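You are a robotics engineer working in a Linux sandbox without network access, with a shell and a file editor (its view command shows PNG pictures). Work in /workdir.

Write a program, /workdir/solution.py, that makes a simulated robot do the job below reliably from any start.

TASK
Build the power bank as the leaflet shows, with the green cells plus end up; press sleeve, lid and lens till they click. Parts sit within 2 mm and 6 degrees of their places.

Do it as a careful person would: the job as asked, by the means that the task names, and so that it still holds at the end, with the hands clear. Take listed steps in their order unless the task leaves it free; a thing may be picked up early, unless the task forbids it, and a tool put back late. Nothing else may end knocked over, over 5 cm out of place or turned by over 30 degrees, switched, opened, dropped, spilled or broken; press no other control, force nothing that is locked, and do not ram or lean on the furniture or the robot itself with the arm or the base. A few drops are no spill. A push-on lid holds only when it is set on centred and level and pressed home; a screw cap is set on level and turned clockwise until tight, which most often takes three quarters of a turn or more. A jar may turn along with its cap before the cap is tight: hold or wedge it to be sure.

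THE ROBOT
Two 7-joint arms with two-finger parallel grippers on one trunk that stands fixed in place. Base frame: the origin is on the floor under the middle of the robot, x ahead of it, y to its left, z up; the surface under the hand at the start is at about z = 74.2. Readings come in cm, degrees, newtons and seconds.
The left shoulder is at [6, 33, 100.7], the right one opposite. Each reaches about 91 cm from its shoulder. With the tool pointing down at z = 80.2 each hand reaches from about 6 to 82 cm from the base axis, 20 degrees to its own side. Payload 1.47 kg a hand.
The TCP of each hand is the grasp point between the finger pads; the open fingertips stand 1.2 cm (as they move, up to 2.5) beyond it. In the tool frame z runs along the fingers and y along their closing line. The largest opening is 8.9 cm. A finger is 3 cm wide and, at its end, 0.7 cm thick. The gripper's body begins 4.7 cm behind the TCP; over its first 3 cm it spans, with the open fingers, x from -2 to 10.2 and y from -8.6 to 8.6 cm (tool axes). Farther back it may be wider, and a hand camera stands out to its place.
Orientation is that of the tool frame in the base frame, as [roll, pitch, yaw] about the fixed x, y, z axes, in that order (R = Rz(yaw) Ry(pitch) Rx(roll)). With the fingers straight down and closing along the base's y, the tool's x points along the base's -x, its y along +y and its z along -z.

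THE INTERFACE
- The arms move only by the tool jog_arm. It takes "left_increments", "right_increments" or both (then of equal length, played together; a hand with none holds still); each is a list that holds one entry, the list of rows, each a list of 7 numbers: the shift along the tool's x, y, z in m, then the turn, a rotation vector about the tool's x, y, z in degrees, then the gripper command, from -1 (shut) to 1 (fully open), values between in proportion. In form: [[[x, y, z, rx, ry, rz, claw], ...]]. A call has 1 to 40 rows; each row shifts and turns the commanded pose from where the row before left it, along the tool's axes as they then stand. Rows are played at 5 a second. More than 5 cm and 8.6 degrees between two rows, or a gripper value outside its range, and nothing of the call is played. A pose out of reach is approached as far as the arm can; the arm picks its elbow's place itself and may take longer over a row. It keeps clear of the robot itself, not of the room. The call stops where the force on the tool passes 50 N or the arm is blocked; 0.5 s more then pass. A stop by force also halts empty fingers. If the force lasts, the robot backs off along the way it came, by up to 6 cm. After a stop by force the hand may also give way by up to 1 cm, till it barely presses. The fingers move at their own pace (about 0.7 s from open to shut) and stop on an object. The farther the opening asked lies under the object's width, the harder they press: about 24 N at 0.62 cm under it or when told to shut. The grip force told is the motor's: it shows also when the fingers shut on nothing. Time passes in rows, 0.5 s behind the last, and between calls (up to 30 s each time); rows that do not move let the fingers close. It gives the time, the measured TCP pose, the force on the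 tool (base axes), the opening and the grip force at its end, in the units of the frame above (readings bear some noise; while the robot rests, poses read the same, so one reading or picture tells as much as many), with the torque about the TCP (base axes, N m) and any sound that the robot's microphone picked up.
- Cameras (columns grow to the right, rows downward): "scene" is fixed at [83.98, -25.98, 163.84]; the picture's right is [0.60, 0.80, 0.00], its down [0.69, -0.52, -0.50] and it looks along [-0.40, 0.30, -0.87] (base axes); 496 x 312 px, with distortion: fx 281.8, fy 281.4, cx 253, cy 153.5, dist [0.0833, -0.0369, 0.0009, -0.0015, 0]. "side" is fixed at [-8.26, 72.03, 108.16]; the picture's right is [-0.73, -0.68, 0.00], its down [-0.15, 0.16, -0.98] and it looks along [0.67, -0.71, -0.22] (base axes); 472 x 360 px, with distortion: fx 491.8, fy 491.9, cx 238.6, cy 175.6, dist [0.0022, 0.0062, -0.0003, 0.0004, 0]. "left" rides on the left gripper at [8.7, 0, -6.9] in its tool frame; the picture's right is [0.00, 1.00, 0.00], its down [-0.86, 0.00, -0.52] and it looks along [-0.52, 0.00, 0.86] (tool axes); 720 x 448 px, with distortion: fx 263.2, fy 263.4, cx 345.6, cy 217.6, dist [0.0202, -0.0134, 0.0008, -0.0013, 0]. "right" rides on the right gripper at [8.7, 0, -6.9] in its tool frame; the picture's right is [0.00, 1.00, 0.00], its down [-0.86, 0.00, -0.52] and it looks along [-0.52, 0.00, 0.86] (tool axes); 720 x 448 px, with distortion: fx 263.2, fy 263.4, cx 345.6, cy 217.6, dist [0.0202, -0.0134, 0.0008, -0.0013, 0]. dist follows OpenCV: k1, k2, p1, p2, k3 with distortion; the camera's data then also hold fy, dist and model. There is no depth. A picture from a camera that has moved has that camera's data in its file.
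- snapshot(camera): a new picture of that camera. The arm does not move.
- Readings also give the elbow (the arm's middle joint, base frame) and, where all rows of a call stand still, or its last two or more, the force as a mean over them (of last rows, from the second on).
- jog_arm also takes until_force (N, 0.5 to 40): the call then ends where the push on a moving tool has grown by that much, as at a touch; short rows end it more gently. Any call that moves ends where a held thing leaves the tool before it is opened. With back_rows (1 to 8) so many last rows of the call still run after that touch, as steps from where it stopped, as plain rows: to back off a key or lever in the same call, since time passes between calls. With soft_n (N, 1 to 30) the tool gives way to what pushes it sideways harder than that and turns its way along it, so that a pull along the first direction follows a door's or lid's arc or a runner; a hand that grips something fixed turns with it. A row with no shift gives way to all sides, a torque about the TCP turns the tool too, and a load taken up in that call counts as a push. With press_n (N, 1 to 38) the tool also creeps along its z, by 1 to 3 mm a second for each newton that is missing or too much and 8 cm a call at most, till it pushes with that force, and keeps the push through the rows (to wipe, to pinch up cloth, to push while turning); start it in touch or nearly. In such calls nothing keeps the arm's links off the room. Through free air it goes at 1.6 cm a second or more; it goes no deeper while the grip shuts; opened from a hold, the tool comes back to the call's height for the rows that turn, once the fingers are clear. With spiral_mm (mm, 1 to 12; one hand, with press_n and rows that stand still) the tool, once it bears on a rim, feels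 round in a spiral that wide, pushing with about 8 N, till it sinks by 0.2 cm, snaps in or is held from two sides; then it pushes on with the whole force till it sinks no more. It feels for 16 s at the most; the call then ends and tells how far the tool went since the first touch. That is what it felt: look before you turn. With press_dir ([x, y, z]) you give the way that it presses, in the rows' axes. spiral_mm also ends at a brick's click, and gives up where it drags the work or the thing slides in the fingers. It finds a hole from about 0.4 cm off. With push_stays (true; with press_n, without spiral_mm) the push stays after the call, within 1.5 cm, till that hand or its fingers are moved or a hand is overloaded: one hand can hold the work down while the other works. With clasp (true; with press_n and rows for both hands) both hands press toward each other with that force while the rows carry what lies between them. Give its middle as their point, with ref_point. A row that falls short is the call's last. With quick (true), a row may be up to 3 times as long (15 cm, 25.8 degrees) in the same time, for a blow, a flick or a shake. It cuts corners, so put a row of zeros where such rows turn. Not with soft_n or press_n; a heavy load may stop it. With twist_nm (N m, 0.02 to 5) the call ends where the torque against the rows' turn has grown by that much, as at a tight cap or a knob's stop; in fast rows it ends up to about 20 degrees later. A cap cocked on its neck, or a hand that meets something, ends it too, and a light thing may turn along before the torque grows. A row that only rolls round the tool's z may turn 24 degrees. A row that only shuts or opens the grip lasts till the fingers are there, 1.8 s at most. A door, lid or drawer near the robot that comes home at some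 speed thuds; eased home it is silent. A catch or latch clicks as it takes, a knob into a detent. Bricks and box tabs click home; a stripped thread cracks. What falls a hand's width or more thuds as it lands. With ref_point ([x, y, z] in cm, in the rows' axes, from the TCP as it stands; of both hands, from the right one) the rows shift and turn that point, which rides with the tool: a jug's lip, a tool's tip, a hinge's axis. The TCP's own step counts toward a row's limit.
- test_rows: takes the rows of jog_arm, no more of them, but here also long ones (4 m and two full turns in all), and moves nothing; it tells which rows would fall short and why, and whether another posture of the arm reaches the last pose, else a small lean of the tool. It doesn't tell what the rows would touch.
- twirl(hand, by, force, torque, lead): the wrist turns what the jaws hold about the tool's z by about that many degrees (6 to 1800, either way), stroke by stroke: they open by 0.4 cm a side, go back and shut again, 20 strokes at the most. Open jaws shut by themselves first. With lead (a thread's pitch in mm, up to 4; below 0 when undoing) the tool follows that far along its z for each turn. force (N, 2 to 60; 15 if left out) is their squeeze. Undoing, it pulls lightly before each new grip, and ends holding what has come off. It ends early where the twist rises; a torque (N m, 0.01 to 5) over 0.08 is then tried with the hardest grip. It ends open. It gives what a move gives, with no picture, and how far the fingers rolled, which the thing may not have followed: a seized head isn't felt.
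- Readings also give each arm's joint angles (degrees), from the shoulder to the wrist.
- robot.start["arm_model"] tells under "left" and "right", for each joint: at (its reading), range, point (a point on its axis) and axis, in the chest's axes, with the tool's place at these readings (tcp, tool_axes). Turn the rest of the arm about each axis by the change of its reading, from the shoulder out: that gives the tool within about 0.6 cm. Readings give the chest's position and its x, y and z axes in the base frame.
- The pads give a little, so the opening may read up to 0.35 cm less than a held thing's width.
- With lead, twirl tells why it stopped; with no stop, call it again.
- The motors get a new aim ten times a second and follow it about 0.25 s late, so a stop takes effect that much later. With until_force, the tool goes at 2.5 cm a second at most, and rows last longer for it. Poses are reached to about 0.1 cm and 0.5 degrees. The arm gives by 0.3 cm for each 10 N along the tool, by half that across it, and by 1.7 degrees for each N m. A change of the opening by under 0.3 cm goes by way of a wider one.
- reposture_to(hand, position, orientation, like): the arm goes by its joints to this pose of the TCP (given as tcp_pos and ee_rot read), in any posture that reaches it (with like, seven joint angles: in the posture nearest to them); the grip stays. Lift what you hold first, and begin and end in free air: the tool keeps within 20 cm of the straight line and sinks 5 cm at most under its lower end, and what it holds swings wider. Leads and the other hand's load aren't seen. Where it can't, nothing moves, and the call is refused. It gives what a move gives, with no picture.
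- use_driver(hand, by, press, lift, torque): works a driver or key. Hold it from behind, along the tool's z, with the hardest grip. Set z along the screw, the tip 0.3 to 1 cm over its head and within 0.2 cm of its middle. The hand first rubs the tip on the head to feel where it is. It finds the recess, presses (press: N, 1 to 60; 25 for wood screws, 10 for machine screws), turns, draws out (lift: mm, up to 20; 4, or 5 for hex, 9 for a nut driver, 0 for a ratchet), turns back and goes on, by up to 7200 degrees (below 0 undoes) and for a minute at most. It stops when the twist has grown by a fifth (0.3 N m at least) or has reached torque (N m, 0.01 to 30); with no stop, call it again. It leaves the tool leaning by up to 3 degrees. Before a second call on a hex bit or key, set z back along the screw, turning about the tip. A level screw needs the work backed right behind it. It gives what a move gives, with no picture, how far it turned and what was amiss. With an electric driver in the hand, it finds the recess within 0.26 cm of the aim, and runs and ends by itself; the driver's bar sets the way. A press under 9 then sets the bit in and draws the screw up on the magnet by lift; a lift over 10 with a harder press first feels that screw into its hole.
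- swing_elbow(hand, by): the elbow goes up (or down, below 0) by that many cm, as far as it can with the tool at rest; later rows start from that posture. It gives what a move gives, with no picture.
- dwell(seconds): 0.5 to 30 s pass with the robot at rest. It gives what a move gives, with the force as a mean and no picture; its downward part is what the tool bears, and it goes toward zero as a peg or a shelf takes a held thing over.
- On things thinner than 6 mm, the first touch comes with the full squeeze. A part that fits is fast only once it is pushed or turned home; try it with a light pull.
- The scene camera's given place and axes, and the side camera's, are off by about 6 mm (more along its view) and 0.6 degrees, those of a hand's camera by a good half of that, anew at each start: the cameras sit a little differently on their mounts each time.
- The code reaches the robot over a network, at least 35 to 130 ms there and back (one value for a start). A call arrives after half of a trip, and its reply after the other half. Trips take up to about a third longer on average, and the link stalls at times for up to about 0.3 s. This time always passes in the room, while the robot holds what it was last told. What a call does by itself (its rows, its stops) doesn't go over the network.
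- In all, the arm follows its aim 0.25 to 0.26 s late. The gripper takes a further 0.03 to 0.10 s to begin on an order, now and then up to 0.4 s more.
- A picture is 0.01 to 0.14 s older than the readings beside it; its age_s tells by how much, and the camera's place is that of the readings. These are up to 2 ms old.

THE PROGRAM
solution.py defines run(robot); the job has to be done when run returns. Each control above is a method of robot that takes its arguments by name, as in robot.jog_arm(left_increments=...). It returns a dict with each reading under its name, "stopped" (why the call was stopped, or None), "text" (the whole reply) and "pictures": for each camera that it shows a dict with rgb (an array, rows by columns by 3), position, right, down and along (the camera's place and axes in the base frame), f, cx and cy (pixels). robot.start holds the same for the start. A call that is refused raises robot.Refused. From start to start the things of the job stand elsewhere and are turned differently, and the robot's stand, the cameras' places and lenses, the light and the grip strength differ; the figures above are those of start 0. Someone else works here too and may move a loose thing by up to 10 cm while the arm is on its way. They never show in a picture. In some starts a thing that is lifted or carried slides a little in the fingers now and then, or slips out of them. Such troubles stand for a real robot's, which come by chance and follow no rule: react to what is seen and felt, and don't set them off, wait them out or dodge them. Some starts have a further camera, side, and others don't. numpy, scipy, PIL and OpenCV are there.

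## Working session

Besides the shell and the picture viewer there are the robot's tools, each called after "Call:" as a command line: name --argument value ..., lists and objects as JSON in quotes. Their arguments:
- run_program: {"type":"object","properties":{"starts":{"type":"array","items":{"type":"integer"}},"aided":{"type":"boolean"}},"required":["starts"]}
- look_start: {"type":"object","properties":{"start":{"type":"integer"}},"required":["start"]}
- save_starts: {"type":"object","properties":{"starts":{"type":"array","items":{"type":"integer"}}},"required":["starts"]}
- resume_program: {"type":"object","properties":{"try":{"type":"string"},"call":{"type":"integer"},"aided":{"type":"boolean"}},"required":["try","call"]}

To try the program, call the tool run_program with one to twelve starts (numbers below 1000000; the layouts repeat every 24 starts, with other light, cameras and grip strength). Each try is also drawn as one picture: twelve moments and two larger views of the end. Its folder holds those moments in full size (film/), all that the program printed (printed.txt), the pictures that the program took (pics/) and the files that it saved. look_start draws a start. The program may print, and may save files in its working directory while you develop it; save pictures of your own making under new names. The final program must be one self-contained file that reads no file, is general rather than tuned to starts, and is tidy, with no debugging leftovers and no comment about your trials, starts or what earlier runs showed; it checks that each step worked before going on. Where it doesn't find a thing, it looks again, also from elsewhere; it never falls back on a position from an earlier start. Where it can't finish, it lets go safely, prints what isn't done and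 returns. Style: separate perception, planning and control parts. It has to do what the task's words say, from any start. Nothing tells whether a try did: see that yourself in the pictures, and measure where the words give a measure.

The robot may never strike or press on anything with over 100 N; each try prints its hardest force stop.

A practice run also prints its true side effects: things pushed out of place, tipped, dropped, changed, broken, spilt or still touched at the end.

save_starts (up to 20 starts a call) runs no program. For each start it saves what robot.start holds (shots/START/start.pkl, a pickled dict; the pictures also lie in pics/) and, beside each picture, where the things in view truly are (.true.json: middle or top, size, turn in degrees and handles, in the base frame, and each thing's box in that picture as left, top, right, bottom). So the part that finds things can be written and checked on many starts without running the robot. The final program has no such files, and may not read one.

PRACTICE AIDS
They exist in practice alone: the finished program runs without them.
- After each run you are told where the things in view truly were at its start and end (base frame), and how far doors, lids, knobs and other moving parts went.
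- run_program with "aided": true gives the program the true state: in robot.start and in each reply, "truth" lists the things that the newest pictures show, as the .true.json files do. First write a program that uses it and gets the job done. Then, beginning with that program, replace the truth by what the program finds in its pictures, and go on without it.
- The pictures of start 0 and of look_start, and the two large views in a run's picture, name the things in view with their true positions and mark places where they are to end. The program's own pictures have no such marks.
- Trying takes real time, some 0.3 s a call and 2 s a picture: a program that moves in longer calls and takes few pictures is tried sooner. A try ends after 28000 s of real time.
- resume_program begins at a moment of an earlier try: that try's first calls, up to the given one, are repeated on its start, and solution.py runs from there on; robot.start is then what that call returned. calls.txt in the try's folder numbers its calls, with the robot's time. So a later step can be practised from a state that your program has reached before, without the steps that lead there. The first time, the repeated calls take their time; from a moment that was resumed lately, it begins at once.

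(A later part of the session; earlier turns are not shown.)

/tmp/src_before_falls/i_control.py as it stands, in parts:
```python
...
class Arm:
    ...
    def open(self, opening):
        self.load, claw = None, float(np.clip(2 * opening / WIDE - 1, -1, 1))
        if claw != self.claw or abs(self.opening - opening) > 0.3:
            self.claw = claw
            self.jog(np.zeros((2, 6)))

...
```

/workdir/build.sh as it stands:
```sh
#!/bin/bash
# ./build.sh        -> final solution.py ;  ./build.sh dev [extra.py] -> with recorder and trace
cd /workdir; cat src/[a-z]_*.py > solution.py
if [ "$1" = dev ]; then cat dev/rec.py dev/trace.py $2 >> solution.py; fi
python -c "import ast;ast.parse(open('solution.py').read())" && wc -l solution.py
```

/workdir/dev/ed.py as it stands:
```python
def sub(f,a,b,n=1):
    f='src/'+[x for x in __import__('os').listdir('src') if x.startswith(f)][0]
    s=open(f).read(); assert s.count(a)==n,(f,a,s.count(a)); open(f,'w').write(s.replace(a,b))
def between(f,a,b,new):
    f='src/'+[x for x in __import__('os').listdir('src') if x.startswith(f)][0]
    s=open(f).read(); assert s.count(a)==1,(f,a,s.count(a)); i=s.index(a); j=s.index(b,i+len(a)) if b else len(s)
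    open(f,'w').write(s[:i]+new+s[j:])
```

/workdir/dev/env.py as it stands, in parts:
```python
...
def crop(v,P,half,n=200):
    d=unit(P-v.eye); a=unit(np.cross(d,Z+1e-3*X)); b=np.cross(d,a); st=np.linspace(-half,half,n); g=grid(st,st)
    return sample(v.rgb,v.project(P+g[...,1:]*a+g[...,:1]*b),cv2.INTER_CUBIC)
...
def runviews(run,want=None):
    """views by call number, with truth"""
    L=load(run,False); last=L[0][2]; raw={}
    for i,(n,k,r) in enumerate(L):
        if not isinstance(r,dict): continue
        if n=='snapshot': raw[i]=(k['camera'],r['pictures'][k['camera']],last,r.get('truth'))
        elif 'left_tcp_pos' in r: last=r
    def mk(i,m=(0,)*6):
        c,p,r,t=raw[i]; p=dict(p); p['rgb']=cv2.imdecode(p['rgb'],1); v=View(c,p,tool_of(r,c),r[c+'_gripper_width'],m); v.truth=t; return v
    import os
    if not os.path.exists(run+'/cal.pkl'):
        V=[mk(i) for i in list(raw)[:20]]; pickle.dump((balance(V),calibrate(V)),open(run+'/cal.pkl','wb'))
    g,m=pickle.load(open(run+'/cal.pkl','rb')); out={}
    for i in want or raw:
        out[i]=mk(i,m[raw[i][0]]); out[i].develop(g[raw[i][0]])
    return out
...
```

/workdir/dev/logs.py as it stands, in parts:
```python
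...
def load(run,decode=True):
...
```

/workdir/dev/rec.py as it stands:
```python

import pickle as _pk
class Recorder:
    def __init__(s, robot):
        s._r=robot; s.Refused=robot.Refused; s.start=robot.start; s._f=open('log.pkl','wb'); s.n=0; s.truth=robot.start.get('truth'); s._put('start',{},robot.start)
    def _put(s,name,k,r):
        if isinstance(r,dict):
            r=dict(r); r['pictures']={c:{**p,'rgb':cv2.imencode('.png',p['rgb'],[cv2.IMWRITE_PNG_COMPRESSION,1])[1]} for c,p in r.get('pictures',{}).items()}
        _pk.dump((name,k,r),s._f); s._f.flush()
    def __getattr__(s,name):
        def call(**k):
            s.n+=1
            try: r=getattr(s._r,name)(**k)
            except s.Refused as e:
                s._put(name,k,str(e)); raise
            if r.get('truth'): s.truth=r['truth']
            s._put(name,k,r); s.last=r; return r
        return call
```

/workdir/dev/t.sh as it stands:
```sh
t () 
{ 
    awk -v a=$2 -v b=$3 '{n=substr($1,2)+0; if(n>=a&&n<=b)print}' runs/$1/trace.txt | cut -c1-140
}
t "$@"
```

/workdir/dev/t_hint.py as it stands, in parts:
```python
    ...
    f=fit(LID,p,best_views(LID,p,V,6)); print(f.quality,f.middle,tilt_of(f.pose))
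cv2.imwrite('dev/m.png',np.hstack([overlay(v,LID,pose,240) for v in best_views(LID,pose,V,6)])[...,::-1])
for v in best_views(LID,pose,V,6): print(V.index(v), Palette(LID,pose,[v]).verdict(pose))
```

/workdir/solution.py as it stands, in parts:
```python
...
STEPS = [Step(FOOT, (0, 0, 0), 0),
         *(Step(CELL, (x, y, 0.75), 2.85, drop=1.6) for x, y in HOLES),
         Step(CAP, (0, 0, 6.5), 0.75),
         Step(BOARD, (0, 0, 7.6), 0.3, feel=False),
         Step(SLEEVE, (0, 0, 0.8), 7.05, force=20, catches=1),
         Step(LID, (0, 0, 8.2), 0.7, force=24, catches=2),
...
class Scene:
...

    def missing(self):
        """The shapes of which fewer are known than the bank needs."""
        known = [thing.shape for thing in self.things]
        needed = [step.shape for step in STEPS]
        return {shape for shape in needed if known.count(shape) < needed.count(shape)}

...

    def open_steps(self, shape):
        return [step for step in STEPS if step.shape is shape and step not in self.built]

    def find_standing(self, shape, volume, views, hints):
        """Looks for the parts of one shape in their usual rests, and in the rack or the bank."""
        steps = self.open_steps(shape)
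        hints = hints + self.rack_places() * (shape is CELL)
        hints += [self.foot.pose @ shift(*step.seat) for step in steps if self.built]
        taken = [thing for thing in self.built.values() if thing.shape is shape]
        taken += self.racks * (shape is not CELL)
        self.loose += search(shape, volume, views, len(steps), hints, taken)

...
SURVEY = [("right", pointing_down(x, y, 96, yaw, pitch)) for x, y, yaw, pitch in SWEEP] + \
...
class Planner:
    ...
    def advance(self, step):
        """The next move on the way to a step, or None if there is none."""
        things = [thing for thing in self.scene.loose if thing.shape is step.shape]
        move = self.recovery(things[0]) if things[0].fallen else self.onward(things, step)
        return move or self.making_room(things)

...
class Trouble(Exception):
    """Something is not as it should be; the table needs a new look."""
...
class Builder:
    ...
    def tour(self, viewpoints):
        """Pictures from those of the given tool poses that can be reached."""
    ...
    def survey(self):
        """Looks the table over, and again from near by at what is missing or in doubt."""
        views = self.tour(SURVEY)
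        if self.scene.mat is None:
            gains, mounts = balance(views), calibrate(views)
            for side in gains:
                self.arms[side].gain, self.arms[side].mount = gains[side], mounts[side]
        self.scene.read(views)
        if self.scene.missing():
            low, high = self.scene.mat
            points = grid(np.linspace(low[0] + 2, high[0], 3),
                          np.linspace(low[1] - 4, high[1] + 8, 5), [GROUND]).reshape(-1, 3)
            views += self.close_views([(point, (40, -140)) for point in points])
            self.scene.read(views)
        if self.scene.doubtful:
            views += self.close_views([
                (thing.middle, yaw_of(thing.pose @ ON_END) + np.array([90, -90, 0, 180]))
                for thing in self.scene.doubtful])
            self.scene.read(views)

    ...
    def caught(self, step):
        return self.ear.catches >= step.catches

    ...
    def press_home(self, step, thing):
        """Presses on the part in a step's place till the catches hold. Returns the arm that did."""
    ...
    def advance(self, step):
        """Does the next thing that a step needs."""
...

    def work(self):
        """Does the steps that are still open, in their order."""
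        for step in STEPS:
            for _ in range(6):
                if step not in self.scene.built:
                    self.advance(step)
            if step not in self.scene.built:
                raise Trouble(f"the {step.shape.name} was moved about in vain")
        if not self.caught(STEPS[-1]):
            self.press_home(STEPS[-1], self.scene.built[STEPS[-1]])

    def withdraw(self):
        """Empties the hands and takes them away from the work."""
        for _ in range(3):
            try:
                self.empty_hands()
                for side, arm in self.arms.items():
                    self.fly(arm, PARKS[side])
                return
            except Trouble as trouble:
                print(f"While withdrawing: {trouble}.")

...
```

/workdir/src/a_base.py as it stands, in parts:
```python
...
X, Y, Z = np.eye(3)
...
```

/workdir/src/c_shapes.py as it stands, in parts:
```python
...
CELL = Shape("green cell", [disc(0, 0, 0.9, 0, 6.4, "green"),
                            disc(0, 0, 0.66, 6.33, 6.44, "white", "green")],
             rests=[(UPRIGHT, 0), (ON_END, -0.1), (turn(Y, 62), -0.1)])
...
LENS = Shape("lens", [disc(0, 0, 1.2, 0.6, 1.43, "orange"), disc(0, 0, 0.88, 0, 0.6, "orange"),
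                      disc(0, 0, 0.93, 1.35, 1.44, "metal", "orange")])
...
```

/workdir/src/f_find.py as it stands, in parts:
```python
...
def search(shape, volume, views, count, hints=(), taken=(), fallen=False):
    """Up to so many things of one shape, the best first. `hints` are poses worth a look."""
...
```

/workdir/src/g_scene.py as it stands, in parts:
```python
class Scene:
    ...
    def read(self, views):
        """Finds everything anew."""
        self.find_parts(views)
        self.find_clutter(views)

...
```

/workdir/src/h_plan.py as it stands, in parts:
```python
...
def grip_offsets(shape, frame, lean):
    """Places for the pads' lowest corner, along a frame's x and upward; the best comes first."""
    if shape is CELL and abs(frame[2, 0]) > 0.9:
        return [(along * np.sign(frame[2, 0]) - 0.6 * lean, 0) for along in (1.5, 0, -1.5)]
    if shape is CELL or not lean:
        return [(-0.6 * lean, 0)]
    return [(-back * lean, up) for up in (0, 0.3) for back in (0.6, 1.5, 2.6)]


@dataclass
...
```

```bash
cd /workdir && for r in runs/033_start3 runs/033_start12; do echo == $r; grep -E "MOVE|TROUBLE|ODD lens|TUMB|shut|HEARD|NO OV|END" $r/trace.txt | sed -E 's/ cpu.*//' | cut -c1-125; done
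```

```text
== runs/033_start3
#74 MOVE lens left (50.7,21.7,77.0 y-100 t55) ~ (55.7,-4.2,77.2 y-90 t35) c7.1 o3.7
#91   shut 2.36
#167   ODD lens q0.91 [55.59 -6.4  75.38] err[-0.11  0.   -0.02] y0.0 t90.1/90
#193   ODD lens q0.91 [55.57 -6.4  75.39] err[-0.13 -0.   -0.01] y0.0 t90.0/90
#193 MOVE lens right (55.5,-7.7,77.3 y-93 t45) ~ (54.4,-9.5,77.3 y79 t20) c3.7 o3.7
#209   shut 2.32
#281   ODD lens q0.95 [54.43 -8.51 74.92] err[-0.17  0.09  0.02] y0.0 t180.0/180
#307   ODD lens q0.96 [54.47 -8.53 75.06] err[-0.13  0.07  0.16] y0.0 t177.4/180
#307 TUMBLED
#307 MOVE lens right (54.7,-6.7,77.3 y88 t57) ~ (48.5,-6.4,77.2 y-60 t35) c5.7 o3.7
#326   shut 0.0
#326 TROUBLE the fingers did not close on the lens as they should
#390   ODD lens q0.94 [53.56 -9.99 74.92] err[-0.14  0.11  0.02] y0.0 t180.0/180
#416   ODD lens q0.97 [ 53.58 -10.01  75.  ] err[-0.12  0.09  0.1 ] y0.0 t178.4/180
#416 MOVE lens right (53.7,-11.7,77.3 y-88 t53) ~ (51.6,-9.5,77.2 y150 t35) c6.3 o3.7
#433   shut 0.01
#433 TROUBLE the fingers did not close on the lens as they should
#497   ODD lens q0.95 [53.3  -9.15 74.92] err[-0.4   0.95  0.02] y0.0 t180.0/180
#523   ODD lens q0.95 [53.31 -9.18 74.95] err[-0.39  0.92  0.05] y0.0 t180.0/180
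#523 MOVE lens left (53.4,-7.4,77.2 y88 t55) ~ (54.7,-4.1,77.2 y-90 t35) c6.2 o3.7
#539   shut 2.18
#543 TROUBLE reposture_to was refused (it found no way there; nothing moved)
#614   ODD lens q0.83 [55.32 -6.48 75.39] err[-0.08  0.02 -0.01] y0.0 t90.0/90
#640   ODD lens q0.88 [55.3  -6.46 75.39] err[-0.1   0.04 -0.01] y0.0 t90.0/90
#640 MOVE lens right (55.3,-7.8,77.3 y-91 t45) ~ (49.6,-7.1,77.2 y-85 t20) c3.7 o3.7
#657   shut 2.33
#729   ODD lens q0.90 [49.55 -7.78 74.92] err[-0.05  0.02  0.02] y0.0 t0.1/0
#741   ODD lens q0.90 [49.55 -7.78 74.92] err[-0.05  0.02  0.02] y0.0 t0.1/0
== runs/033_start12
#75 MOVE lens left (58.6,3.9,77.0 y167 t55) ~ (56.6,4.7,77.2 y0 t35) c4.7 o3.7
#95   shut 2.3
#99 TROUBLE reposture_to was refused (it found no way there; nothing moved)
#172   ODD lens q0.87 [58.61  4.6  75.4 ] err[ 0.01  0.   -0.  ] y0.0 t90.1/90
#198   ODD lens q0.86 [58.62  4.65 75.37] err[ 0.02  0.05 -0.03] y0.0 t90.1/90
#198 NO OVERTURN lens
#198 TUMBLED
#198 MOVE lens left (56.5,4.8,77.1 y0 t35) ~ (47.1,3.8,77.0 y-150 t55) c7.0 o3.7
#215   shut 2.31
#219 TROUBLE reposture_to was refused (it found no way there; nothing moved)
#290   ODD lens q0.90 [48.78  4.71 74.93] err[-0.02 -0.09  0.03] y0.0 t0.0/0
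```

```bash
cd /workdir && python - <<'E'
import sys; sys.path.insert(0,'dev')
from ed import *
sub('h','''    if shape is CELL or not lean:
        return [(-0.6 * lean, 0)]
''','''    if shape is CELL or not lean:
        return [(-0.6 * lean, 0)]
    if shape is LENS and abs(frame[2, 2]) > 0.9:
        return [(-0.2 * lean, 0)]
''')
E
awk 'length>100{print FILENAME": "FNR}' src/*.py; ./build.sh dev
```

```text
2484 solution.py
```

Call:
run_program --starts '[32,33,34,35,36,37,38,39]'

```text
start 32: the program ran to its end; ended at 1794 s after 1141 calls; force stops 0; side effects: none; picture: runs/034_start32/film.png
truly, at the start (base frame, cm): power bank foot middle [70.7, 23.8, 76.0], turned -35.0 degrees; green cell middle [46.0, 28.5, 77.4], turned 103.0 degrees; green cell middle [49.7, 37.5, 77.4], turned 180.0 degrees; green cell middle [59.3, 6.9, 77.4], turned 17.0 degrees; green cell middle [71.6, 42.7, 74.9], turned 2.0 degrees; green cell middle [69.6, 14.5, 77.4], turned -71.0 degrees; green cell middle [64.8, 7.2, 77.4], turned 121.0 degrees; yellow contact cap middle [47.0, -5.8, 74.9], turned 104.0 degrees; green charger board middle [50.1, -5.2, 75.9], turned -165.0 degrees; blue sleeve middle [64.8, -6.4, 78.0], turned 131.0 degrees; white top lid middle [71.9, 6.0, 74.7], turned -115.0 degrees; orange torch lens middle [41.2, 2.6, 74.9], turned 124.0 degrees; rusty cell middle [54.1, 23.1, 77.9], turned -90.0 degrees; rusty cell middle [58.9, 27.9, 77.9], turned -90.0 degrees; cell rack middle [56.5, 25.5, 75.3], turned -90.0 degrees; cross screwdriver middle [54.5, 45.0, 75.5], turned 0.0 degrees
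truly, at the end (base frame, cm): power bank foot middle [49.6, 7.7, 76.0], turned -90.0 degrees; green cell middle [48.5, 7.7, 78.2], turned -46.0 degrees; green cell middle [48.5, 9.9, 78.2], turned 120.0 degrees; green cell middle [50.8, 9.9, 78.2], turned 104.0 degrees; green cell middle [48.5, 5.5, 78.2], turned 67.0 degrees; green cell middle [50.7, 5.5, 78.2], turned 129.0 degrees; green cell middle [50.7, 7.6, 78.2], turned -106.0 degrees; yellow contact cap middle [49.6, 7.7, 81.4], turned -90.0 degrees; green charger board middle [49.6, 7.7, 82.4], turned -90.0 degrees; blue sleeve middle [49.6, 7.7, 78.9], turned -90.0 degrees; white top lid middle [49.6, 7.7, 82.9], turned -90.0 degrees; orange torch lens middle [50.4, 7.7, 83.6], turned 160.0 degrees; cross screwdriver middle [54.5, 45.0, 75.5], turned 0.0 degrees; rusty cell middle [54.1, 23.1, 77.9], turned -90.0 degrees; parts stand middle [48.5, -20.0, 74.8], turned -90.0 degrees; rusty cell middle [58.9, 27.9, 77.9], turned -90.0 degrees
Looking again, as the green cell has left the fingers.
Looking again, as the green cell has left the fingers.
Looking again, as the green cell has left the fingers.
Looking again, as the sleeve has left the fingers.
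The power bank is built.

start 33: the program ran to its end; ended at 1086 s after 713 calls; force stops 0; side effects: none; picture: runs/034_start33/film.png
truly, at the start (base frame, cm): power bank foot middle [69.5, -9.0, 76.0], turned 22.0 degrees; green cell middle [57.7, 31.5, 74.9], turned -30.0 degrees; green cell middle [45.1, 23.7, 77.4], turned 21.0 degrees; green cell middle [53.9, 0.6, 77.4], turned 80.0 degrees; green cell middle [72.7, 11.5, 77.4], turned 42.0 degrees; green cell middle [71.7, 15.7, 77.4], turned -53.0 degrees; green cell middle [60.2, 0.5, 77.4], turned 131.0 degrees; yellow contact cap middle [41.5, 11.3, 74.9], turned -124.0 degrees; green charger board middle [47.1, 3.0, 74.8], turned -177.0 degrees; blue sleeve middle [57.9, -9.2, 78.0], turned -64.0 degrees; white top lid middle [70.6, -22.0, 74.7], turned 109.0 degrees; orange torch lens middle [43.8, -17.3, 74.9], turned -141.0 degrees; rusty cell middle [54.1, 13.1, 77.9], turned -90.0 degrees; rusty cell middle [58.9, 17.9, 77.9], turned -90.0 degrees; cell rack middle [56.5, 15.5, 75.3], turned -90.0 degrees; parts stand middle [48.5, -30.0, 74.8], turned -90.0 degrees
truly, at the end (base frame, cm): power bank foot middle [45.1, -7.5, 76.0], turned -89.0 degrees; green cell middle [44.0, -9.7, 78.2], turned -39.0 degrees; green cell middle [46.2, -9.6, 78.2], turned -169.0 degrees; green cell middle [46.1, -5.3, 78.2], turned -105.0 degrees; green cell middle [44.0, -7.5, 78.2], turned 35.0 degrees; green cell middle [44.0, -5.3, 78.2], turned -162.0 degrees; green cell middle [46.2, -7.5, 78.2], turned -79.0 degrees; yellow contact cap middle [45.1, -7.4, 81.4], turned 91.0 degrees; green charger board middle [45.1, -7.4, 82.4], turned -89.0 degrees; blue sleeve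 middle [45.1, -7.5, 78.9], turned -90.0 degrees; white top lid middle [45.1, -7.5, 82.9], turned -90.0 degrees; orange torch lens middle [45.9, -7.4, 83.6], turned 165.0 degrees; parts stand middle [48.5, -30.0, 74.8], turned -90.0 degrees; cross screwdriver middle [54.5, 35.0, 75.5], turned 2.0 degrees; blue face plate middle [54.5, 47.0, 74.6], turned 0.0 degrees; rusty cell middle [58.9, 17.9, 77.9], turned -90.0 degrees
Looking again, as the green cell has left the fingers.
Looking again, as the green cell has left the fingers.
The power bank is built.

start 34: the program ran to its end; ended at 947 s after 633 calls; force stops 0; side effects: none; picture: runs/034_start34/film.png
truly, at the start (base frame, cm): power bank foot middle [45.7, -0.5, 76.0], turned -11.0 degrees; green cell middle [44.2, 31.5, 77.4], turned -59.0 degrees; green cell middle [44.1, 18.6, 77.4], turned 143.0 degrees; green cell middle [61.0, -7.1, 77.4], turned 37.0 degrees; green cell middle [67.1, 29.1, 77.4], turned 165.0 degrees; green cell middle [67.2, 18.1, 77.4], turned -7.0 degrees; green cell middle [58.9, 3.9, 77.4], turned -52.0 degrees; yellow contact cap middle [70.1, -6.8, 74.9], turned -129.0 degrees; green charger board middle [39.7, -12.0, 74.8], turned 107.0 degrees; blue sleeve middle [69.2, 10.8, 78.0], turned -147.0 degrees; white top lid middle [59.0, -25.2, 74.7], turned -145.0 degrees; orange torch lens middle [50.2, -12.2, 74.9], turned 69.0 degrees; rusty cell middle [54.1, 23.1, 77.9], turned -90.0 degrees; rusty cell middle [58.9, 27.9, 77.9], turned -90.0 degrees; cell rack middle [56.5, 25.5, 75.3], turned -90.0 degrees; parts stand middle [48.5, -20.0, 74.8], turned -90.0 degrees
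truly, at the end (base frame, cm): power bank foot middle [48.7, 0.4, 76.0], turned -90.0 degrees; green cell middle [47.6, 0.3, 78.2], turned 108.0 degrees; green cell middle [49.8, -1.8, 78.2], turned -71.0 degrees; green cell middle [49.8, 0.4, 78.2], turned -165.0 degrees; green cell middle [47.6, -1.8, 78.2], turned -51.0 degrees; green cell middle [47.6, 2.5, 78.2], turned 135.0 degrees; green cell middle [49.8, 2.6, 78.2], turned 107.0 degrees; yellow contact cap middle [48.7, 0.4, 81.4], turned 90.0 degrees; green charger board middle [48.7, 0.4, 82.4], turned -90.0 degrees; blue sleeve middle [48.7, 0.4, 78.9], turned -90.0 degrees; white top lid middle [48.7, 0.4, 82.9], turned -90.0 degrees; orange torch lens middle [49.5, 0.4, 83.6], turned 13.0 degrees; cross screwdriver middle [54.5, 45.0, 75.5], turned 0.0 degrees; rusty cell middle [54.1, 23.1, 77.9], turned -90.0 degrees; parts stand middle [48.5, -20.0, 74.8], turned -90.0 degrees; rusty cell middle [58.9, 27.9, 77.9], turned -90.0 degrees
Looking again, as the sleeve has left the fingers.
Looking again, as the sleeve has left the fingers.
The power bank is built.

start 35: the program ran to its end; ended at 909 s after 580 calls; force stops 0; side effects: none; picture: runs/034_start35/film.png
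truly, at the start (base frame, cm): power bank foot middle [65.3, -8.7, 76.0], turned -32.0 degrees; green cell middle [50.0, 20.0, 77.4], turned -104.0 degrees; green cell middle [43.9, 12.2, 77.4], turned 80.0 degrees; green cell middle [49.4, -26.5, 77.4], turned 144.0 degrees; green cell middle [73.6, 19.5, 77.4], turned 142.0 degrees; green cell middle [61.6, 7.4, 77.9], turned -89.0 degrees; green cell middle [59.3, -25.1, 77.4], turned -159.0 degrees; yellow contact cap middle [46.3, -6.2, 74.9], turned 101.0 degrees; green charger board middle [57.7, -39.4, 75.6], turned -40.0 degrees; blue sleeve middle [77.0, -39.1, 78.0], turned 106.0 degrees; white top lid middle [67.2, -21.9, 74.7], turned 68.0 degrees; orange torch lens middle [42.8, 5.4, 74.9], turned -117.0 degrees; parts stand middle [53.7, -39.7, 74.8], turned -126.0 degrees; rusty cell middle [56.8, 7.3, 77.9], turned -89.0 degrees; rusty cell middle [61.6, 12.2, 77.9], turned -89.0 degrees; cell rack middle [59.2, 9.7, 75.3], turned -89.0 degrees
truly, at the end (base frame, cm): power bank foot middle [58.8, -9.0, 76.0], turned -89.0 degrees; green cell middle [57.8, -9.1, 78.2], turned -134.0 degrees; green cell middle [57.8, -6.9, 78.2], turned 76.0 degrees; green cell middle [60.0, -11.2, 78.2], turned -44.0 degrees; green cell middle [57.8, -11.3, 78.2], turned 106.0 degrees; green cell middle [60.0, -9.0, 78.2], turned -44.0 degrees; green cell middle [60.0, -6.8, 78.2], turned -14.0 degrees; yellow contact cap middle [58.8, -9.0, 81.4], turned -89.0 degrees; green charger board middle [58.8, -9.0, 82.4], turned -89.0 degrees; blue sleeve middle [58.8, -9.0, 78.9], turned -89.0 degrees; white top lid middle [58.9, -9.0, 82.9], turned -89.0 degrees; orange torch lens middle [59.7, -9.0, 83.6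], turned -168.0 degrees; blue face plate middle [54.5, 42.0, 74.6], turned 0.0 degrees; cross screwdriver middle [54.5, 30.0, 75.5], turned 0.0 degrees; parts stand middle [53.7, -39.7, 74.8], turned -126.0 degrees; plate screw middle [43.0, 65.0, 75.6], turned -90.0 degrees
Looking again, as the lens does not show where it should be.
The power bank is built.

start 36: the program ran to its end; ended at 760 s after 502 calls; force stops 0; side effects: none; picture: runs/034_start36/film.png
truly, at the start (base frame, cm): power bank foot middle [54.0, -4.3, 76.0], turned -4.0 degrees; green cell middle [40.0, 31.7, 77.4], turned -135.0 degrees; green cell middle [35.7, 12.0, 77.4], turned 153.0 degrees; green cell middle [42.9, 16.9, 77.4], turned -58.0 degrees; green cell middle [66.1, 29.7, 77.4], turned -82.0 degrees; green cell middle [64.0, 19.1, 77.4], turned -144.0 degrees; green cell middle [60.1, 12.9, 77.4], turned -135.0 degrees; yellow contact cap middle [38.7, -1.3, 74.9], turned 173.0 degrees; green charger board middle [43.2, -29.3, 75.2], turned 4.0 degrees; blue sleeve middle [67.2, -1.1, 78.0], turned 82.0 degrees; white top lid middle [42.9, -14.8, 74.7], turned 172.0 degrees; orange torch lens middle [60.3, 3.5, 74.9], turned 61.0 degrees; rusty cell middle [49.1, 18.1, 77.9], turned -90.0 degrees; parts stand middle [46.0, -25.0, 74.8], turned -108.0 degrees; rusty cell middle [53.9, 22.9, 77.9], turned -90.0 degrees; cell rack middle [51.5, 20.5, 75.3], turned -90.0 degrees
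truly, at the end (base frame, cm): power bank foot middle [51.9, -4.0, 76.0], turned -90.0 degrees; green cell middle [50.8, -6.2, 78.2], turned -165.0 degrees; green cell middle [53.0, -3.9, 78.2], turned -45.0 degrees; green cell middle [53.0, -6.1, 78.2], turned 75.0 degrees; green cell middle [50.8, -4.0, 78.2], turned 45.0 degrees; green cell middle [50.8, -1.8, 78.2], turned 15.0 degrees; green cell middle [53.0, -1.8, 78.2], turned 15.0 degrees; yellow contact cap middle [51.9, -3.9, 81.4], turned -90.0 degrees; green charger board middle [51.8, -4.0, 82.4], turned -90.0 degrees; blue sleeve middle [51.9, -4.0, 78.9], turned -90.0 degrees; white top lid middle [51.9, -4.0, 82.9], turned -90.0 degrees; orange torch lens middle [52.7, -4.0, 83.6], turned -133.0 degrees; cross screwdriver middle [49.5, 40.0, 75.5], turned 0.0 degrees; parts stand middle [46.0, -25.0, 74.8], turned -108.0 degrees; blue face plate middle [49.5, 52.0, 74.6], turned 0.0 degrees; rusty cell middle [53.9, 22.9, 77.9], turned -90.0 degrees
The power bank is built.

start 37: the program ran to its end; ended at 845 s after 532 calls; force stops 0; side effects: none; picture: runs/034_start37/film.png
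truly, at the start (base frame, cm): power bank foot middle [48.6, 3.1, 76.0], turned -98.0 degrees; green cell middle [47.7, 17.1, 77.4], turned -115.0 degrees; green cell middle [57.1, 27.9, 77.9], turned -99.0 degrees; green cell middle [40.5, -16.5, 77.4], turned -110.0 degrees; green cell middle [73.0, 19.0, 77.4], turned -34.0 degrees; green cell middle [61.1, 22.4, 77.9], turned -99.0 degrees; green cell middle [61.8, 4.3, 77.4], turned 12.0 degrees; yellow contact cap middle [39.1, -27.6, 74.9], turned 55.0 degrees; green charger board middle [62.3, -18.8, 74.8], turned 154.0 degrees; blue sleeve middle [40.0, -4.3, 78.0], turned 75.0 degrees; white top lid middle [59.5, -3.5, 74.7], turned 25.0 degrees; orange torch lens middle [65.0, 11.2, 74.9], turned 25.0 degrees; rusty cell middle [56.4, 23.2, 77.9], turned -99.0 degrees; cell rack middle [59.1, 25.2, 75.3], turned -99.0 degrees; rusty cell middle [61.9, 27.1, 77.9], turned -99.0 degrees; cross screwdriver middle [54.5, 40.0, 75.5], turned 0.0 degrees
truly, at the end (base frame, cm): power bank foot middle [48.7, 2.9, 76.0], turned -99.0 degrees; green cell middle [49.7, 2.6, 78.2], turned 6.0 degrees; green cell middle [47.6, 3.0, 78.2], turned 119.0 degrees; green cell middle [49.4, 0.5, 78.2], turned 133.0 degrees; green cell middle [47.2, 0.9, 78.2], turned 102.0 degrees; green cell middle [48.0, 5.2, 78.2], turned -62.0 degrees; green cell middle [50.1, 4.9, 78.2], turned -177.0 degrees; yellow contact cap middle [48.7, 2.9, 81.4], turned -99.0 degrees; green charger board middle [48.6, 2.8, 82.4], turned -99.0 degrees; blue sleeve middle [48.7, 2.9, 78.9], turned -99.0 degrees; white top lid middle [48.7, 2.9, 82.9], turned -99.0 degrees; orange torch lens middle [49.5, 2.7, 83.6], turned 106.0 degrees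; cross screwdriver middle [54.5, 40.0, 75.5], turned 0.0 degrees; parts stand middle [48.5, -25.0, 74.8], turned -90.0 degrees; blue face plate middle [54.5, 52.0, 74.6], turned 0.0 degrees; rusty cell middle [56.4, 23.2, 77.9], turned -99.0 degrees
The power bank is built.

start 38: the program ran to its end; ended at 2143 s after 1342 calls; force stops 0; side effects: none; picture: runs/034_start38/film.png
truly, at the start (base frame, cm): power bank foot middle [54.0, -4.2, 76.0], turned -29.0 degrees; green cell middle [45.4, 25.5, 77.4], turned 130.0 degrees; green cell middle [53.1, 14.7, 77.9], turned -84.0 degrees; green cell middle [45.0, 8.6, 77.4], turned 29.0 degrees; green cell middle [67.2, 21.4, 77.4], turned -30.0 degrees; green cell middle [65.5, 14.5, 77.4], turned 76.0 degrees; green cell middle [67.9, 0.7, 77.4], turned -29.0 degrees; yellow contact cap middle [72.3, -28.6, 74.9], turned -96.0 degrees; green charger board middle [48.9, -33.1, 75.1], turned 50.0 degrees; blue sleeve middle [42.8, -1.3, 78.0], turned 137.0 degrees; white top lid middle [61.9, -19.1, 74.7], turned 179.0 degrees; orange torch lens middle [56.1, -13.4, 74.9], turned 8.0 degrees; rusty cell middle [53.6, 9.9, 77.9], turned -84.0 degrees; rusty cell middle [57.9, 15.2, 77.9], turned -84.0 degrees; cell rack middle [55.7, 12.5, 75.3], turned -84.0 degrees; parts stand middle [44.5, -31.9, 74.8], turned -125.0 degrees
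truly, at the end (base frame, cm): power bank foot middle [44.5, -15.1, 76.0], turned -90.0 degrees; green cell middle [45.6, -15.1, 78.2], turned 43.0 degrees; green cell middle [43.4, -12.9, 78.2], turned 86.0 degrees; green cell middle [45.7, -12.9, 78.2], turned 74.0 degrees; green cell middle [43.5, -15.2, 78.2], turned 106.0 degrees; green cell middle [45.6, -17.3, 78.2], turned -128.0 degrees; green cell middle [43.4, -17.3, 78.2], turned 48.0 degrees; yellow contact cap middle [44.5, -15.1, 81.4], turned 90.0 degrees; green charger board middle [44.5, -15.1, 82.4], turned -90.0 degrees; blue sleeve middle [44.5, -15.1, 78.9], turned -90.0 degrees; white top lid middle [44.5, -15.1, 82.9], turned -90.0 degrees; orange torch lens middle [45.3, -15.1, 83.6], turned -142.0 degrees; parts stand middle [44.5, -31.9, 74.8], turned -125.0 degrees; cross screwdriver middle [54.5, 35.0, 75.5], turned 0.0 degrees; blue face plate middle [54.5, 47.0, 74.6], turned 0.0 degrees; rusty cell middle [57.9, 15.2, 77.9], turned -84.0 degrees
Looking again, as the green cell has left the fingers.
Looking again, as the green cell has left the fingers.
Looking again, as the green cell has left the fingers.
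Looking again, as the board has left the fingers.
Looking again, as the fingers did not get down round the board.
Looking again, as the fingers did not close on the board as they should.
Looking again, as the fingers did not close on the board as they should.
Looking again, as the board has left the fingers.
Looking again, as the lens does not show where it should be.
The power bank is built.

start 39: the program ran to its end; ended at 772 s after 538 calls; force stops 0; side effects: none; picture: runs/034_start39/film.png
truly, at the start (base frame, cm): power bank foot middle [70.0, -23.3, 76.0], turned -75.0 degrees; green cell middle [48.3, 33.9, 77.4], turned -69.0 degrees; green cell middle [48.0, 28.8, 77.4], turned 162.0 degrees; green cell middle [69.4, -16.0, 77.4], turned 109.0 degrees; green cell middle [77.6, 37.5, 77.4], turned 78.0 degrees; green cell middle [67.4, 11.5, 77.4], turned -108.0 degrees; green cell middle [76.4, 0.8, 77.4], turned -120.0 degrees; yellow contact cap middle [50.2, 15.7, 74.9], turned 172.0 degrees; green charger board middle [46.6, 3.8, 74.8], turned -90.0 degrees; blue sleeve middle [64.9, -2.2, 78.0], turned 10.0 degrees; white top lid middle [61.3, 7.8, 74.7], turned 102.0 degrees; orange torch lens middle [73.1, 15.5, 74.9], turned -79.0 degrees; rusty cell middle [59.1, 23.1, 77.9], turned -90.0 degrees; parts stand middle [53.5, -20.0, 74.8], turned -90.0 degrees; cell rack middle [61.5, 25.5, 75.3], turned -90.0 degrees; rusty cell middle [63.9, 27.9, 77.9], turned -90.0 degrees
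truly, at the end (base frame, cm): power bank foot middle [49.4, -7.5, 76.0], turned -92.0 degrees; green cell middle [48.4, -5.3, 78.2], turned 70.0 degrees; green cell middle [50.4, -9.7, 78.2], turned 133.0 degrees; green cell middle [50.5, -5.4, 78.2], turned -107.0 degrees; green cell middle [48.3, -7.5, 78.2], turned 67.0 degrees; green cell middle [50.5, -7.6, 78.2], turned 43.0 degrees; green cell middle [48.2, -9.7, 78.2], turned -140.0 degrees; yellow contact cap middle [49.4, -7.5, 81.4], turned -92.0 degrees; green charger board middle [49.4, -7.5, 82.4], turned -92.0 degrees; blue sleeve middle [49.4, -7.5, 78.9], turned -92.0 degrees; white top lid middle [49.4, -7.5, 82.9], turned -92.0 degrees; orange torch lens middle [50.2, -7.6, 83.6], turned -107.0 degrees; cross screwdriver middle [59.5, 45.0, 75.5], turned 0.0 degrees; rusty cell middle [59.1, 23.1, 77.9], turned -90.0 degrees; parts stand middle [53.5, -20.0, 74.8], turned -90.0 degrees; rusty cell middle [63.9, 27.9, 77.9], turned -90.0 degrees
The power bank is built.
```

```bash
cd /workdir && cat dev/heard.py | head -20; cat dev/logs.py | head -40; cat > dev/plus.py <<'E'
"""python dev/plus.py runs/X... : the cells' tops after the sixth is in, one row per run -> dev/m.png"""
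from env import *
import re
tiles=[]
for run in sys.argv[1:]:
    tr=open(run+'/trace.txt').read().split('\n')
    n=[int(l.split()[0][1:]) for l in tr if ' SITS green cell' in l][-1]
    pos=[l for l in tr if 'MOVE cap' in l and '>' in l][-1]
    L=load(run,False); ks=[i for i,(a,k,r) in enumerate(L) if a=='snapshot' and i<=n][-1:]; del L
    v=list(runviews(run,ks).values())[0]
    m=re.search(r'> \(([-\d.]+),([-\d.]+)',pos); P=np.array([float(m[1]),float(m[2]),81.35])
    im=np.uint8(np.clip(np.float32(crop(v,P,4.2,300))*v.gain*0.95,0,255)); im=np.ascontiguousarray(im)
    cv2.putText(im,run.split('start')[1],(4,20),0,0.7,(255,255,0),2); tiles.append(im)
while len(tiles)%4: tiles.append(tiles[0]*0)
cv2.imwrite('dev/m.png',np.vstack([np.hstack(tiles[k:k+4]) for k in range(0,len(tiles),4)])[...,::-1])
E
python dev/plus.py runs/034_start3*; for r in runs/034*; do echo $r $(grep HEARD $r/trace.txt | grep -oE "snap|click|pop|thud|crack" | sort | uniq -c | tr '\n' ' ') $(grep END $r/trace.txt); done
```

```text
from env import *
for run in sorted(sum((glob.glob(a) for a in sys.argv[1:]),[])):
    try: L=load(run,False)
    except Exception as e: print(run,'no log'); continue
    out=[]
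    for i,(n,k,r) in enumerate(L):
        if isinstance(r,dict):
            for l in r.get('text','').split('\n'):
                if 'heard' in l: out.append('%d:%s'%(i,l.replace('heard: ','')))
    print(run[5:],' '.join(out))
import pickle,cv2,numpy as np
def load(run,decode=True):
    out=[]
    with open(run+'/log.pkl','rb') as f:
        while True:
            try: n,k,r=pickle.load(f)
            except EOFError: break
            if decode and isinstance(r,dict):
                for p in r.get('pictures',{}).values(): p['rgb']=cv2.imdecode(p['rgb'],1)
            out.append((n,k,r))
    return out
import glob
def rundir(s): return ('runs/013_start%d' if s<12 else 'runs/014_start%d')%s
def shots(run):
    """list of (cam,picture,readings,truth)"""
    L=load(run); out=[]; last=L[0][2]
    for n,k,r in L[1:]:
        if not isinstance(r,dict): continue
        if n=='snapshot':
            c=k['camera']; out.append((c,r['pictures'][c],r if c+'_tcp_pos' in r else last,r.get('truth')))
        else: last=r
    return out
def truth(sh):
    T={}
    for s in sh:
        for t in s[3] or []: T[(t['name'],round(t['centre'][0]*2),round(t['centre'][1]*2))]=t
    return list(T.values())
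def montage(ims,path,n,size=None):
    if size: ims=[cv2.resize(i,size,interpolation=cv2.INTER_AREA if size[0]<ims[0].shape[1] else cv2.INTER_CUBIC) for i in ims]
    ims=list(ims)+[ims[0]*0]*(-len(ims)%n)
    cv2.imwrite(path,np.vstack([np.hstack(ims[i:i+n]) for i in range(0,len(ims),n)])[:,:,::-1])
runs/034_start32 3 snap 2 thud #1141 END cpu289 wall1409 mem538
runs/034_start33 3 snap #713 END cpu154 wall880 mem532
runs/034_start34 3 snap 2 thud #633 END cpu89 wall762 mem501
runs/034_start35 3 snap #580 END cpu86 wall748 mem517
runs/034_start36 3 snap #502 END cpu60 wall641 mem413
runs/034_start37 3 snap #532 END cpu73 wall674 mem464
runs/034_start38 3 snap 3 thud #1342 END cpu460 wall1711 mem526
runs/034_start39 3 snap #538 END cpu54 wall626 mem391
```

View /workdir/dev/m.png

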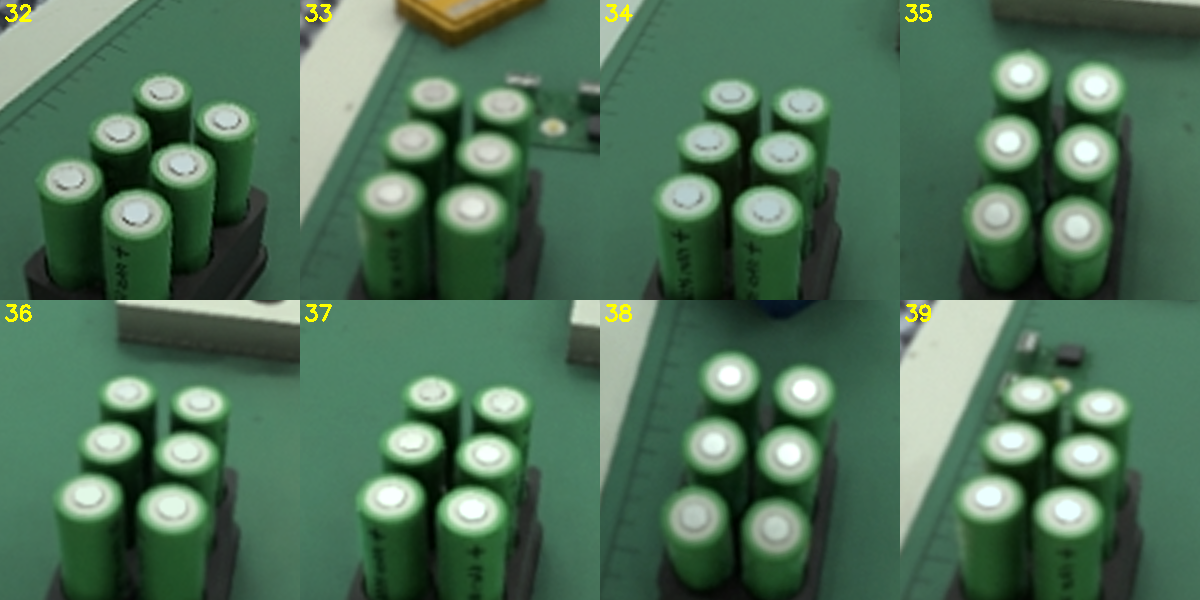

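```bash
cd /workdir && cat dev/drops.py | head -20; python - <<'E'
import sys; sys.path.insert(0,'dev')
from logs import *
for s in (32,33,34,38):
    L=load('runs/034_start%d'%s,False)
    for i,(n,k,r) in enumerate(L):
        if isinstance(r,dict) and 'left the tool' in str(r.get('stopped')):
            side='left' if 'left hand' in r['stopped'] else 'right'
            p=[x for x in L[:i] if isinstance(x[2],dict) and side+'_tcp_pos' in x[2]][-1][2]
            print(s,i,n,r['stopped'][:18],'rows',len(k.get(side+'_increments',[[]])[0]),'z',p[side+'_tcp_pos'][2],'->',r[side+'_tcp_pos'][2],'w',p[side+'_gripper_width'],'F',p[side+'_grip_force'])
E
grep -E "MOVE [^g]|TROUBLE|ODD" runs/034_start38/trace.txt | sed -E 's/ cpu.*//' | cut -c1-120
```

```text
from env import *
import re
for run in sorted(sum((glob.glob(a) for a in sys.argv[1:]),[])):
    tr=open(run+'/trace.txt').read().split('\n'); L=load(run,False)
    for l in tr:
        m=re.match(r'#(\d+) (?:DROP (\w+) (.*)|TROUBLE the (.*) has left)',l)
        if m:
            i=int(m[1]); name=m[2] or m[4]; seen=[]
            for j in range(i+3,min(i+80,len(L))):
                r=L[j][2]
                if isinstance(r,dict) and L[j][0]=='snapshot': seen+=[t for t in r.get('truth') or [] if name in t['name']]
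            print(run[5:],i,name,m[3] or 'REAL','->',[(t['centre'],t['tilt'],t['yaw']) for t in seen[-1:]],[L[j][2].get('heard') for j in range(i,i+5) if isinstance(L[j][2],dict) and L[j][2].get('heard')])
32 127 jog_arm stopped in row 8 ( rows 8 z 81.84 -> 92.65 w 1.75 F 25.6
32 294 reposture_to stopped (left hand rows 0 z 92.66 -> 93.72 w 1.83 F 26.2
32 845 reposture_to stopped (right han rows 0 z 93.09 -> 93.19 w 5.41 F 25.9
33 180 jog_arm stopped in row 8 ( rows 8 z 81.94 -> 89.87 w 1.81 F 21.3
33 321 jog_arm stopped in row 7 ( rows 8 z 81.86 -> 89.42 w 1.81 F 20.8
34 381 reposture_to stopped (left hand rows 0 z 92.84 -> 93.15 w 5.39 F 27.8
34 459 reposture_to stopped (left hand rows 0 z 93.16 -> 93.33 w 5.41 F 28.0
38 112 jog_arm stopped in row 8 ( rows 8 z 81.74 -> 92.28 w 1.77 F 23.2
38 301 reposture_to stopped (left hand rows 0 z 92.6 -> 92.68 w 1.78 F 23.5
38 391 jog_arm stopped in row 8 ( rows 8 z 81.93 -> 91.79 w 1.78 F 23.7
38 620 reposture_to stopped (right han rows 0 z 88.48 -> 88.52 w 0.68 F 23.9
38 956 reposture_to stopped (right han rows 0 z 88.58 -> 89.35 w 0.68 F 24.2
#75 MOVE foot right (54.0,-4.2,78.4 y-29 t0) ~ (44.7,-15.3,78.4 y-90 t0) c0.0 o6.1
#112 TROUBLE the green cell has left the fingers
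#301 TROUBLE the green cell has left the fingers
#391 TROUBLE the green cell has left the fingers
#570 MOVE cap right (72.3,-28.7,76.6 y84 t0) > (44.4,-15.1,83.2 y-90 t1) c0.0 o6.1
#606 MOVE board right (50.0,-33.9,77.7 y50 t7) > (43.4,-15.1,85.2 y-90 t1) c0.0 o1.6
#620 TROUBLE the board has left the fingers
#683 MOVE board right (39.0,-22.2,77.1 y-161 t12) ~ (61.0,-4.3,77.1 y-180 t12) c2.2 o1.6
#693 TROUBLE the fingers did not get down round the board
#756 MOVE board right (41.2,-23.2,76.9 y109 t12) ~ (62.7,-5.9,76.9 y90 t12) c3.8 o6.0
#768 TROUBLE the fingers did not close on the board as they should
#832 MOVE board right (40.9,-23.3,76.9 y-72 t12) ~ (62.7,-5.9,76.9 y-90 t12) c3.8 o6.0
#845 TROUBLE the fingers did not close on the board as they should
#909 MOVE board right (40.6,-22.9,77.0 y-72 t45) ~ (62.7,-5.5,77.0 y-90 t45) c6.8 o6.0
#940 MOVE board right (62.7,-4.2,77.5 y-0 t0) > (43.4,-15.1,85.2 y90 t0) c0.0 o1.6
#956 TROUBLE the board has left the fingers
#1032 MOVE board right (58.7,-11.0,77.2 y-132 t55) ~ (61.0,-8.2,80.3 y60 t47) c7.6 o5.2
#1056 TROUBLE reposture_to was refused (it found no way there; nothing moved)
#1126 MOVE board right (61.7,-8.5,77.4 y146 t0) > (43.4,-15.1,85.0 y0 t0) c2.0 o6.0
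#1162 MOVE sleeve right (42.8,-1.3,80.7 y-133 t0) > (44.4,-15.2,81.5 y-0 t0) c2.0 o8.9
#1199 MOVE lid right (61.9,-19.1,76.2 y-91 t0) > (44.5,-15.2,84.4 y-0 t0) c2.0 o8.9
#1235 MOVE lens right (56.0,-13.3,77.4 y109 t0) > (45.3,-15.1,86.0 y-1 t0) c0.0 o3.7
#1242 TROUBLE the lens does not show where it should be
#1305 MOVE lens right (51.1,-18.2,77.4 y157 t0) > (45.4,-15.1,86.0 y-0 t0) c1.3 o3.7
```

```bash
cd /workdir && python - <<'E'
import sys; sys.path.insert(0,'dev')
from ed import *
between('j','    def work(self):','    def withdraw(','''    def work(self):
        """Does the steps that are still open, in their order."""
        attempts = []
        while step := self.scene.next_step():
            if attempts.count(step) == 6:
                raise Trouble(f"the {step.shape.name} was moved about in vain")
            attempts.append(step)
            self.advance(step)
        if not self.caught(STEPS[-1]):
            self.press_home(STEPS[-1], self.scene.built[STEPS[-1]])

''')
sub('g','''    def missing(self):''','''    def next_step(self):
        return next((step for step in STEPS if step not in self.built), None)

    def open_steps(self, shape):
        return [step for step in STEPS if step.shape is shape and step not in self.built]

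    def missing(self):''')
sub('g','''    def open_steps(self, shape):
        return [step for step in STEPS if step.shape is shape and step not in self.built]

    def find_standing''','''    def find_standing''')
sub('j','''        views = self.tour(SURVEY)
        if self.scene.mat is None:''','''        views = self.tour(SURVEY)
        if len(views) < len(SURVEY) / 3:
            raise Trouble("too little of the table could be seen")
        if self.scene.mat is None:''')
E
./build.sh && python - <<'E'
import ast,re,collections
src=open('/workdir/solution.py').read(); tree=ast.parse(src)
names=collections.Counter()
for n in ast.walk(tree):
    if isinstance(n,ast.Name) and isinstance(n.ctx,ast.Load): names[n.id]+=1
    if isinstance(n,ast.Attribute) and isinstance(n.ctx,ast.Load): names[n.attr]+=1
for n in ast.walk(tree):
    if isinstance(n,(ast.FunctionDef,ast.ClassDef)) and not names[n.name] and not n.name.startswith('__'): print('unused def',n.name)
    if isinstance(n,ast.Attribute) and isinstance(n.ctx,ast.Store) and not names[n.attr]: print('unused attr',n.attr,n.lineno)
    if isinstance(n,(ast.Import,ast.ImportFrom)):
        for a in n.names:
            if not names[a.asname or a.name]: print('unused import',a.name)
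    if isinstance(n,ast.FunctionDef):
        loads={m.id for m in ast.walk(n) if isinstance(m,ast.Name) and isinstance(m.ctx,ast.Load)}
        for m in ast.walk(n):
            if isinstance(m,ast.Name) and isinstance(m.ctx,ast.Store) and m.id not in loads and m.id!='_': print('unused local',n.name,m.id)
        for a in n.args.args:
            if a.arg not in loads and a.arg!='self': print('unused arg',n.name,a.arg)
for n in tree.body:
    if isinstance(n,ast.Assign):
        for m in ast.walk(n):
            if isinstance(m,ast.Name) and isinstance(m.ctx,ast.Store) and not names[m.id]: print('unused const',m.id)
print([l for l in src.split('\n') if l.strip().startswith('#') and '====' not in l])
print([ (n.name) for n in ast.walk(tree) if isinstance(n,ast.FunctionDef) and not ast.get_docstring(n) and n.end_lineno-n.lineno>6])
print(re.findall(r'.*(?:open\(|pickle|truth|import os|trial|earlier run).*',src))
E
awk 'length>100{print FILENAME": "FNR}' solution.py
```

```text
2423 solution.py
unused def run
['# Geometry', '# Shapes', '# Colours of faces that look up, in a picture that is scaled to give the mat its own colour.', '# Perception: pictures', '# Perception: poses', '# The board is hard to tell from the mat, while much that is white looks somewhat like the lid.', '# Planning', '# Control', '    # Getting about', '    # Looking', '    # Handling', '    # The job']
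['__init__', '__init__', 'project', '__init__', '__init__', '__init__', 'find_parts', '__init__', '__init__', '__init__', 'fly']
['    def open(self, opening):', '                self.arms[side].open(WIDE)', '        arm.open(grasp.opening)', '            arm.open(grasp.opening)', '        arm.open(load.grasp.opening)', '        arm.open(opening)', '                arm.open(arm.opening + 0.8)']
```

```bash
cd /workdir && cat dev/near.py | head -8; dev/t.sh 034_start38 683 935 | grep -vE "align|follow" | cut -c1-150 | head -50; python dev/near.py 034_start38:620:770:40.5,-23,74.8,6
```

```text
"""python dev/near.py run:from:to:x,y,z,half:n ...  the n nearest clear views of a point"""
from env import *
rows=[]
for a in sys.argv[1:]:
    p=a.split(':'); L=load('runs/'+p[0],False); ks=[i for i,(n,k,r) in enumerate(L) if n=='snapshot' and int(p[1])<=i<=int(p[2])]; del L
    V=runviews('runs/'+p[0],ks); *P,h=map(float,p[3].split(',')); P=np.array(P)
    ok=[k for k in V if V[k].sees(V[k].project(P+h*.6*np.array([X,Y,-X,-Y]))).all()]
    ok=sorted(ok,key=lambda k:np.linalg.norm(V[k].eye-P))[:5]; ims=[]
#683 READ 20 missing [] built 8 doubt [] eeve0.94 lid0.95 lens0.89 oard0.87
#683 MOVE board right (39.0,-22.2,77.1 y-161 t12) ~ (61.0,-4.3,77.1 y-180 t12) c2.2 o1.6 cpu229 wall917
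#688   remeasure q0.87 d [-0.03 -0.04  0.  ] 
#689   sink 8.62 went 8.72 lat [-0.03  0.02] F [0.3 0.1 1. ]  
#691   remeasure q0.85 d [ 0.   -0.03 -0.  ] 
#693   sink 2.07 went 1.45 lat [-0.08 -0.08] F [ 0.6 -0.4  1.1] STOP 
#693 TROUBLE the fingers did not get down round the board
#756 READ 20 missing [] built 8 doubt [] eeve0.94 lid0.95 lens0.88 oard0.87
#756 MOVE board right (41.2,-23.2,76.9 y109 t12) ~ (62.7,-5.9,76.9 y90 t12) c3.8 o6.0 cpu259 wall1011
#761   remeasure q0.70 d [-0.03 -0.04 -0.  ] 
#762   sink 8.65 went 8.70 lat [ 0.1  -0.02] F [-0.6  0.3 -0.7]  
#764   remeasure q0.70 d [ 0.   -0.02 -0.  ] 
#767   sink 2.06 went 1.94 lat [-0.15 -0.05] F [0.4 1.3 0.3]  
#768   shut 5.07
#768 TROUBLE the fingers did not close on the board as they should
#832 READ 20 missing [] built 8 doubt [] eeve0.94 lid0.95 lens0.88 oard0.89
#832 MOVE board right (40.9,-23.3,76.9 y-72 t12) ~ (62.7,-5.9,76.9 y-90 t12) c3.8 o6.0 cpu303 wall1118
#837   remeasure q0.91 d [ 0.02 -0.03  0.  ] 
#838   sink 8.66 went 8.68 lat [-0.03 -0.06] F [0.1 0.3 0.4]  
#840   remeasure q0.91 d [ 0.   -0.01  0.  ] 
#844   sink 2.03 went 2.02 lat [-0.02  0.07] F [ 0.6 -0.5 -0.6]  
#845   shut 5.07
#845 TROUBLE the fingers did not close on the board as they should
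#909 READ 20 missing [] built 8 doubt [] eeve0.94 lid0.95 lens0.87 oard0.88
#909 MOVE board right (40.6,-22.9,77.0 y-72 t45) ~ (62.7,-5.5,77.0 y-90 t45) c6.8 o6.0 cpu340 wall1218
#919   remeasure q0.86 d [ 0.03 -0.03  0.  ] 
#921   sink 8.59 went 8.71 lat [-0.05 -0.11] F [-0.8 -0.5 -0.5]  
#923   remeasure q0.86 d [ 0.   -0.03  0.  ] 
#927   sink 2.04 went 1.95 lat [-0.04  0.01] F [ 1.  -1.  -0.4]  
#928   shut 4.62
#930   inhand0 q0.85 d [-0.05 -0.02  0.01] [-0.03  0.09  0.04] 
#934   inhand q0.77 d [-0.   -0.02  0.01] [-0.05  0.05  0.05] 
#935   sink 10.06 went 10.09 lat [0.06 0.02] F [-0.8  0.5  0.1]  
```

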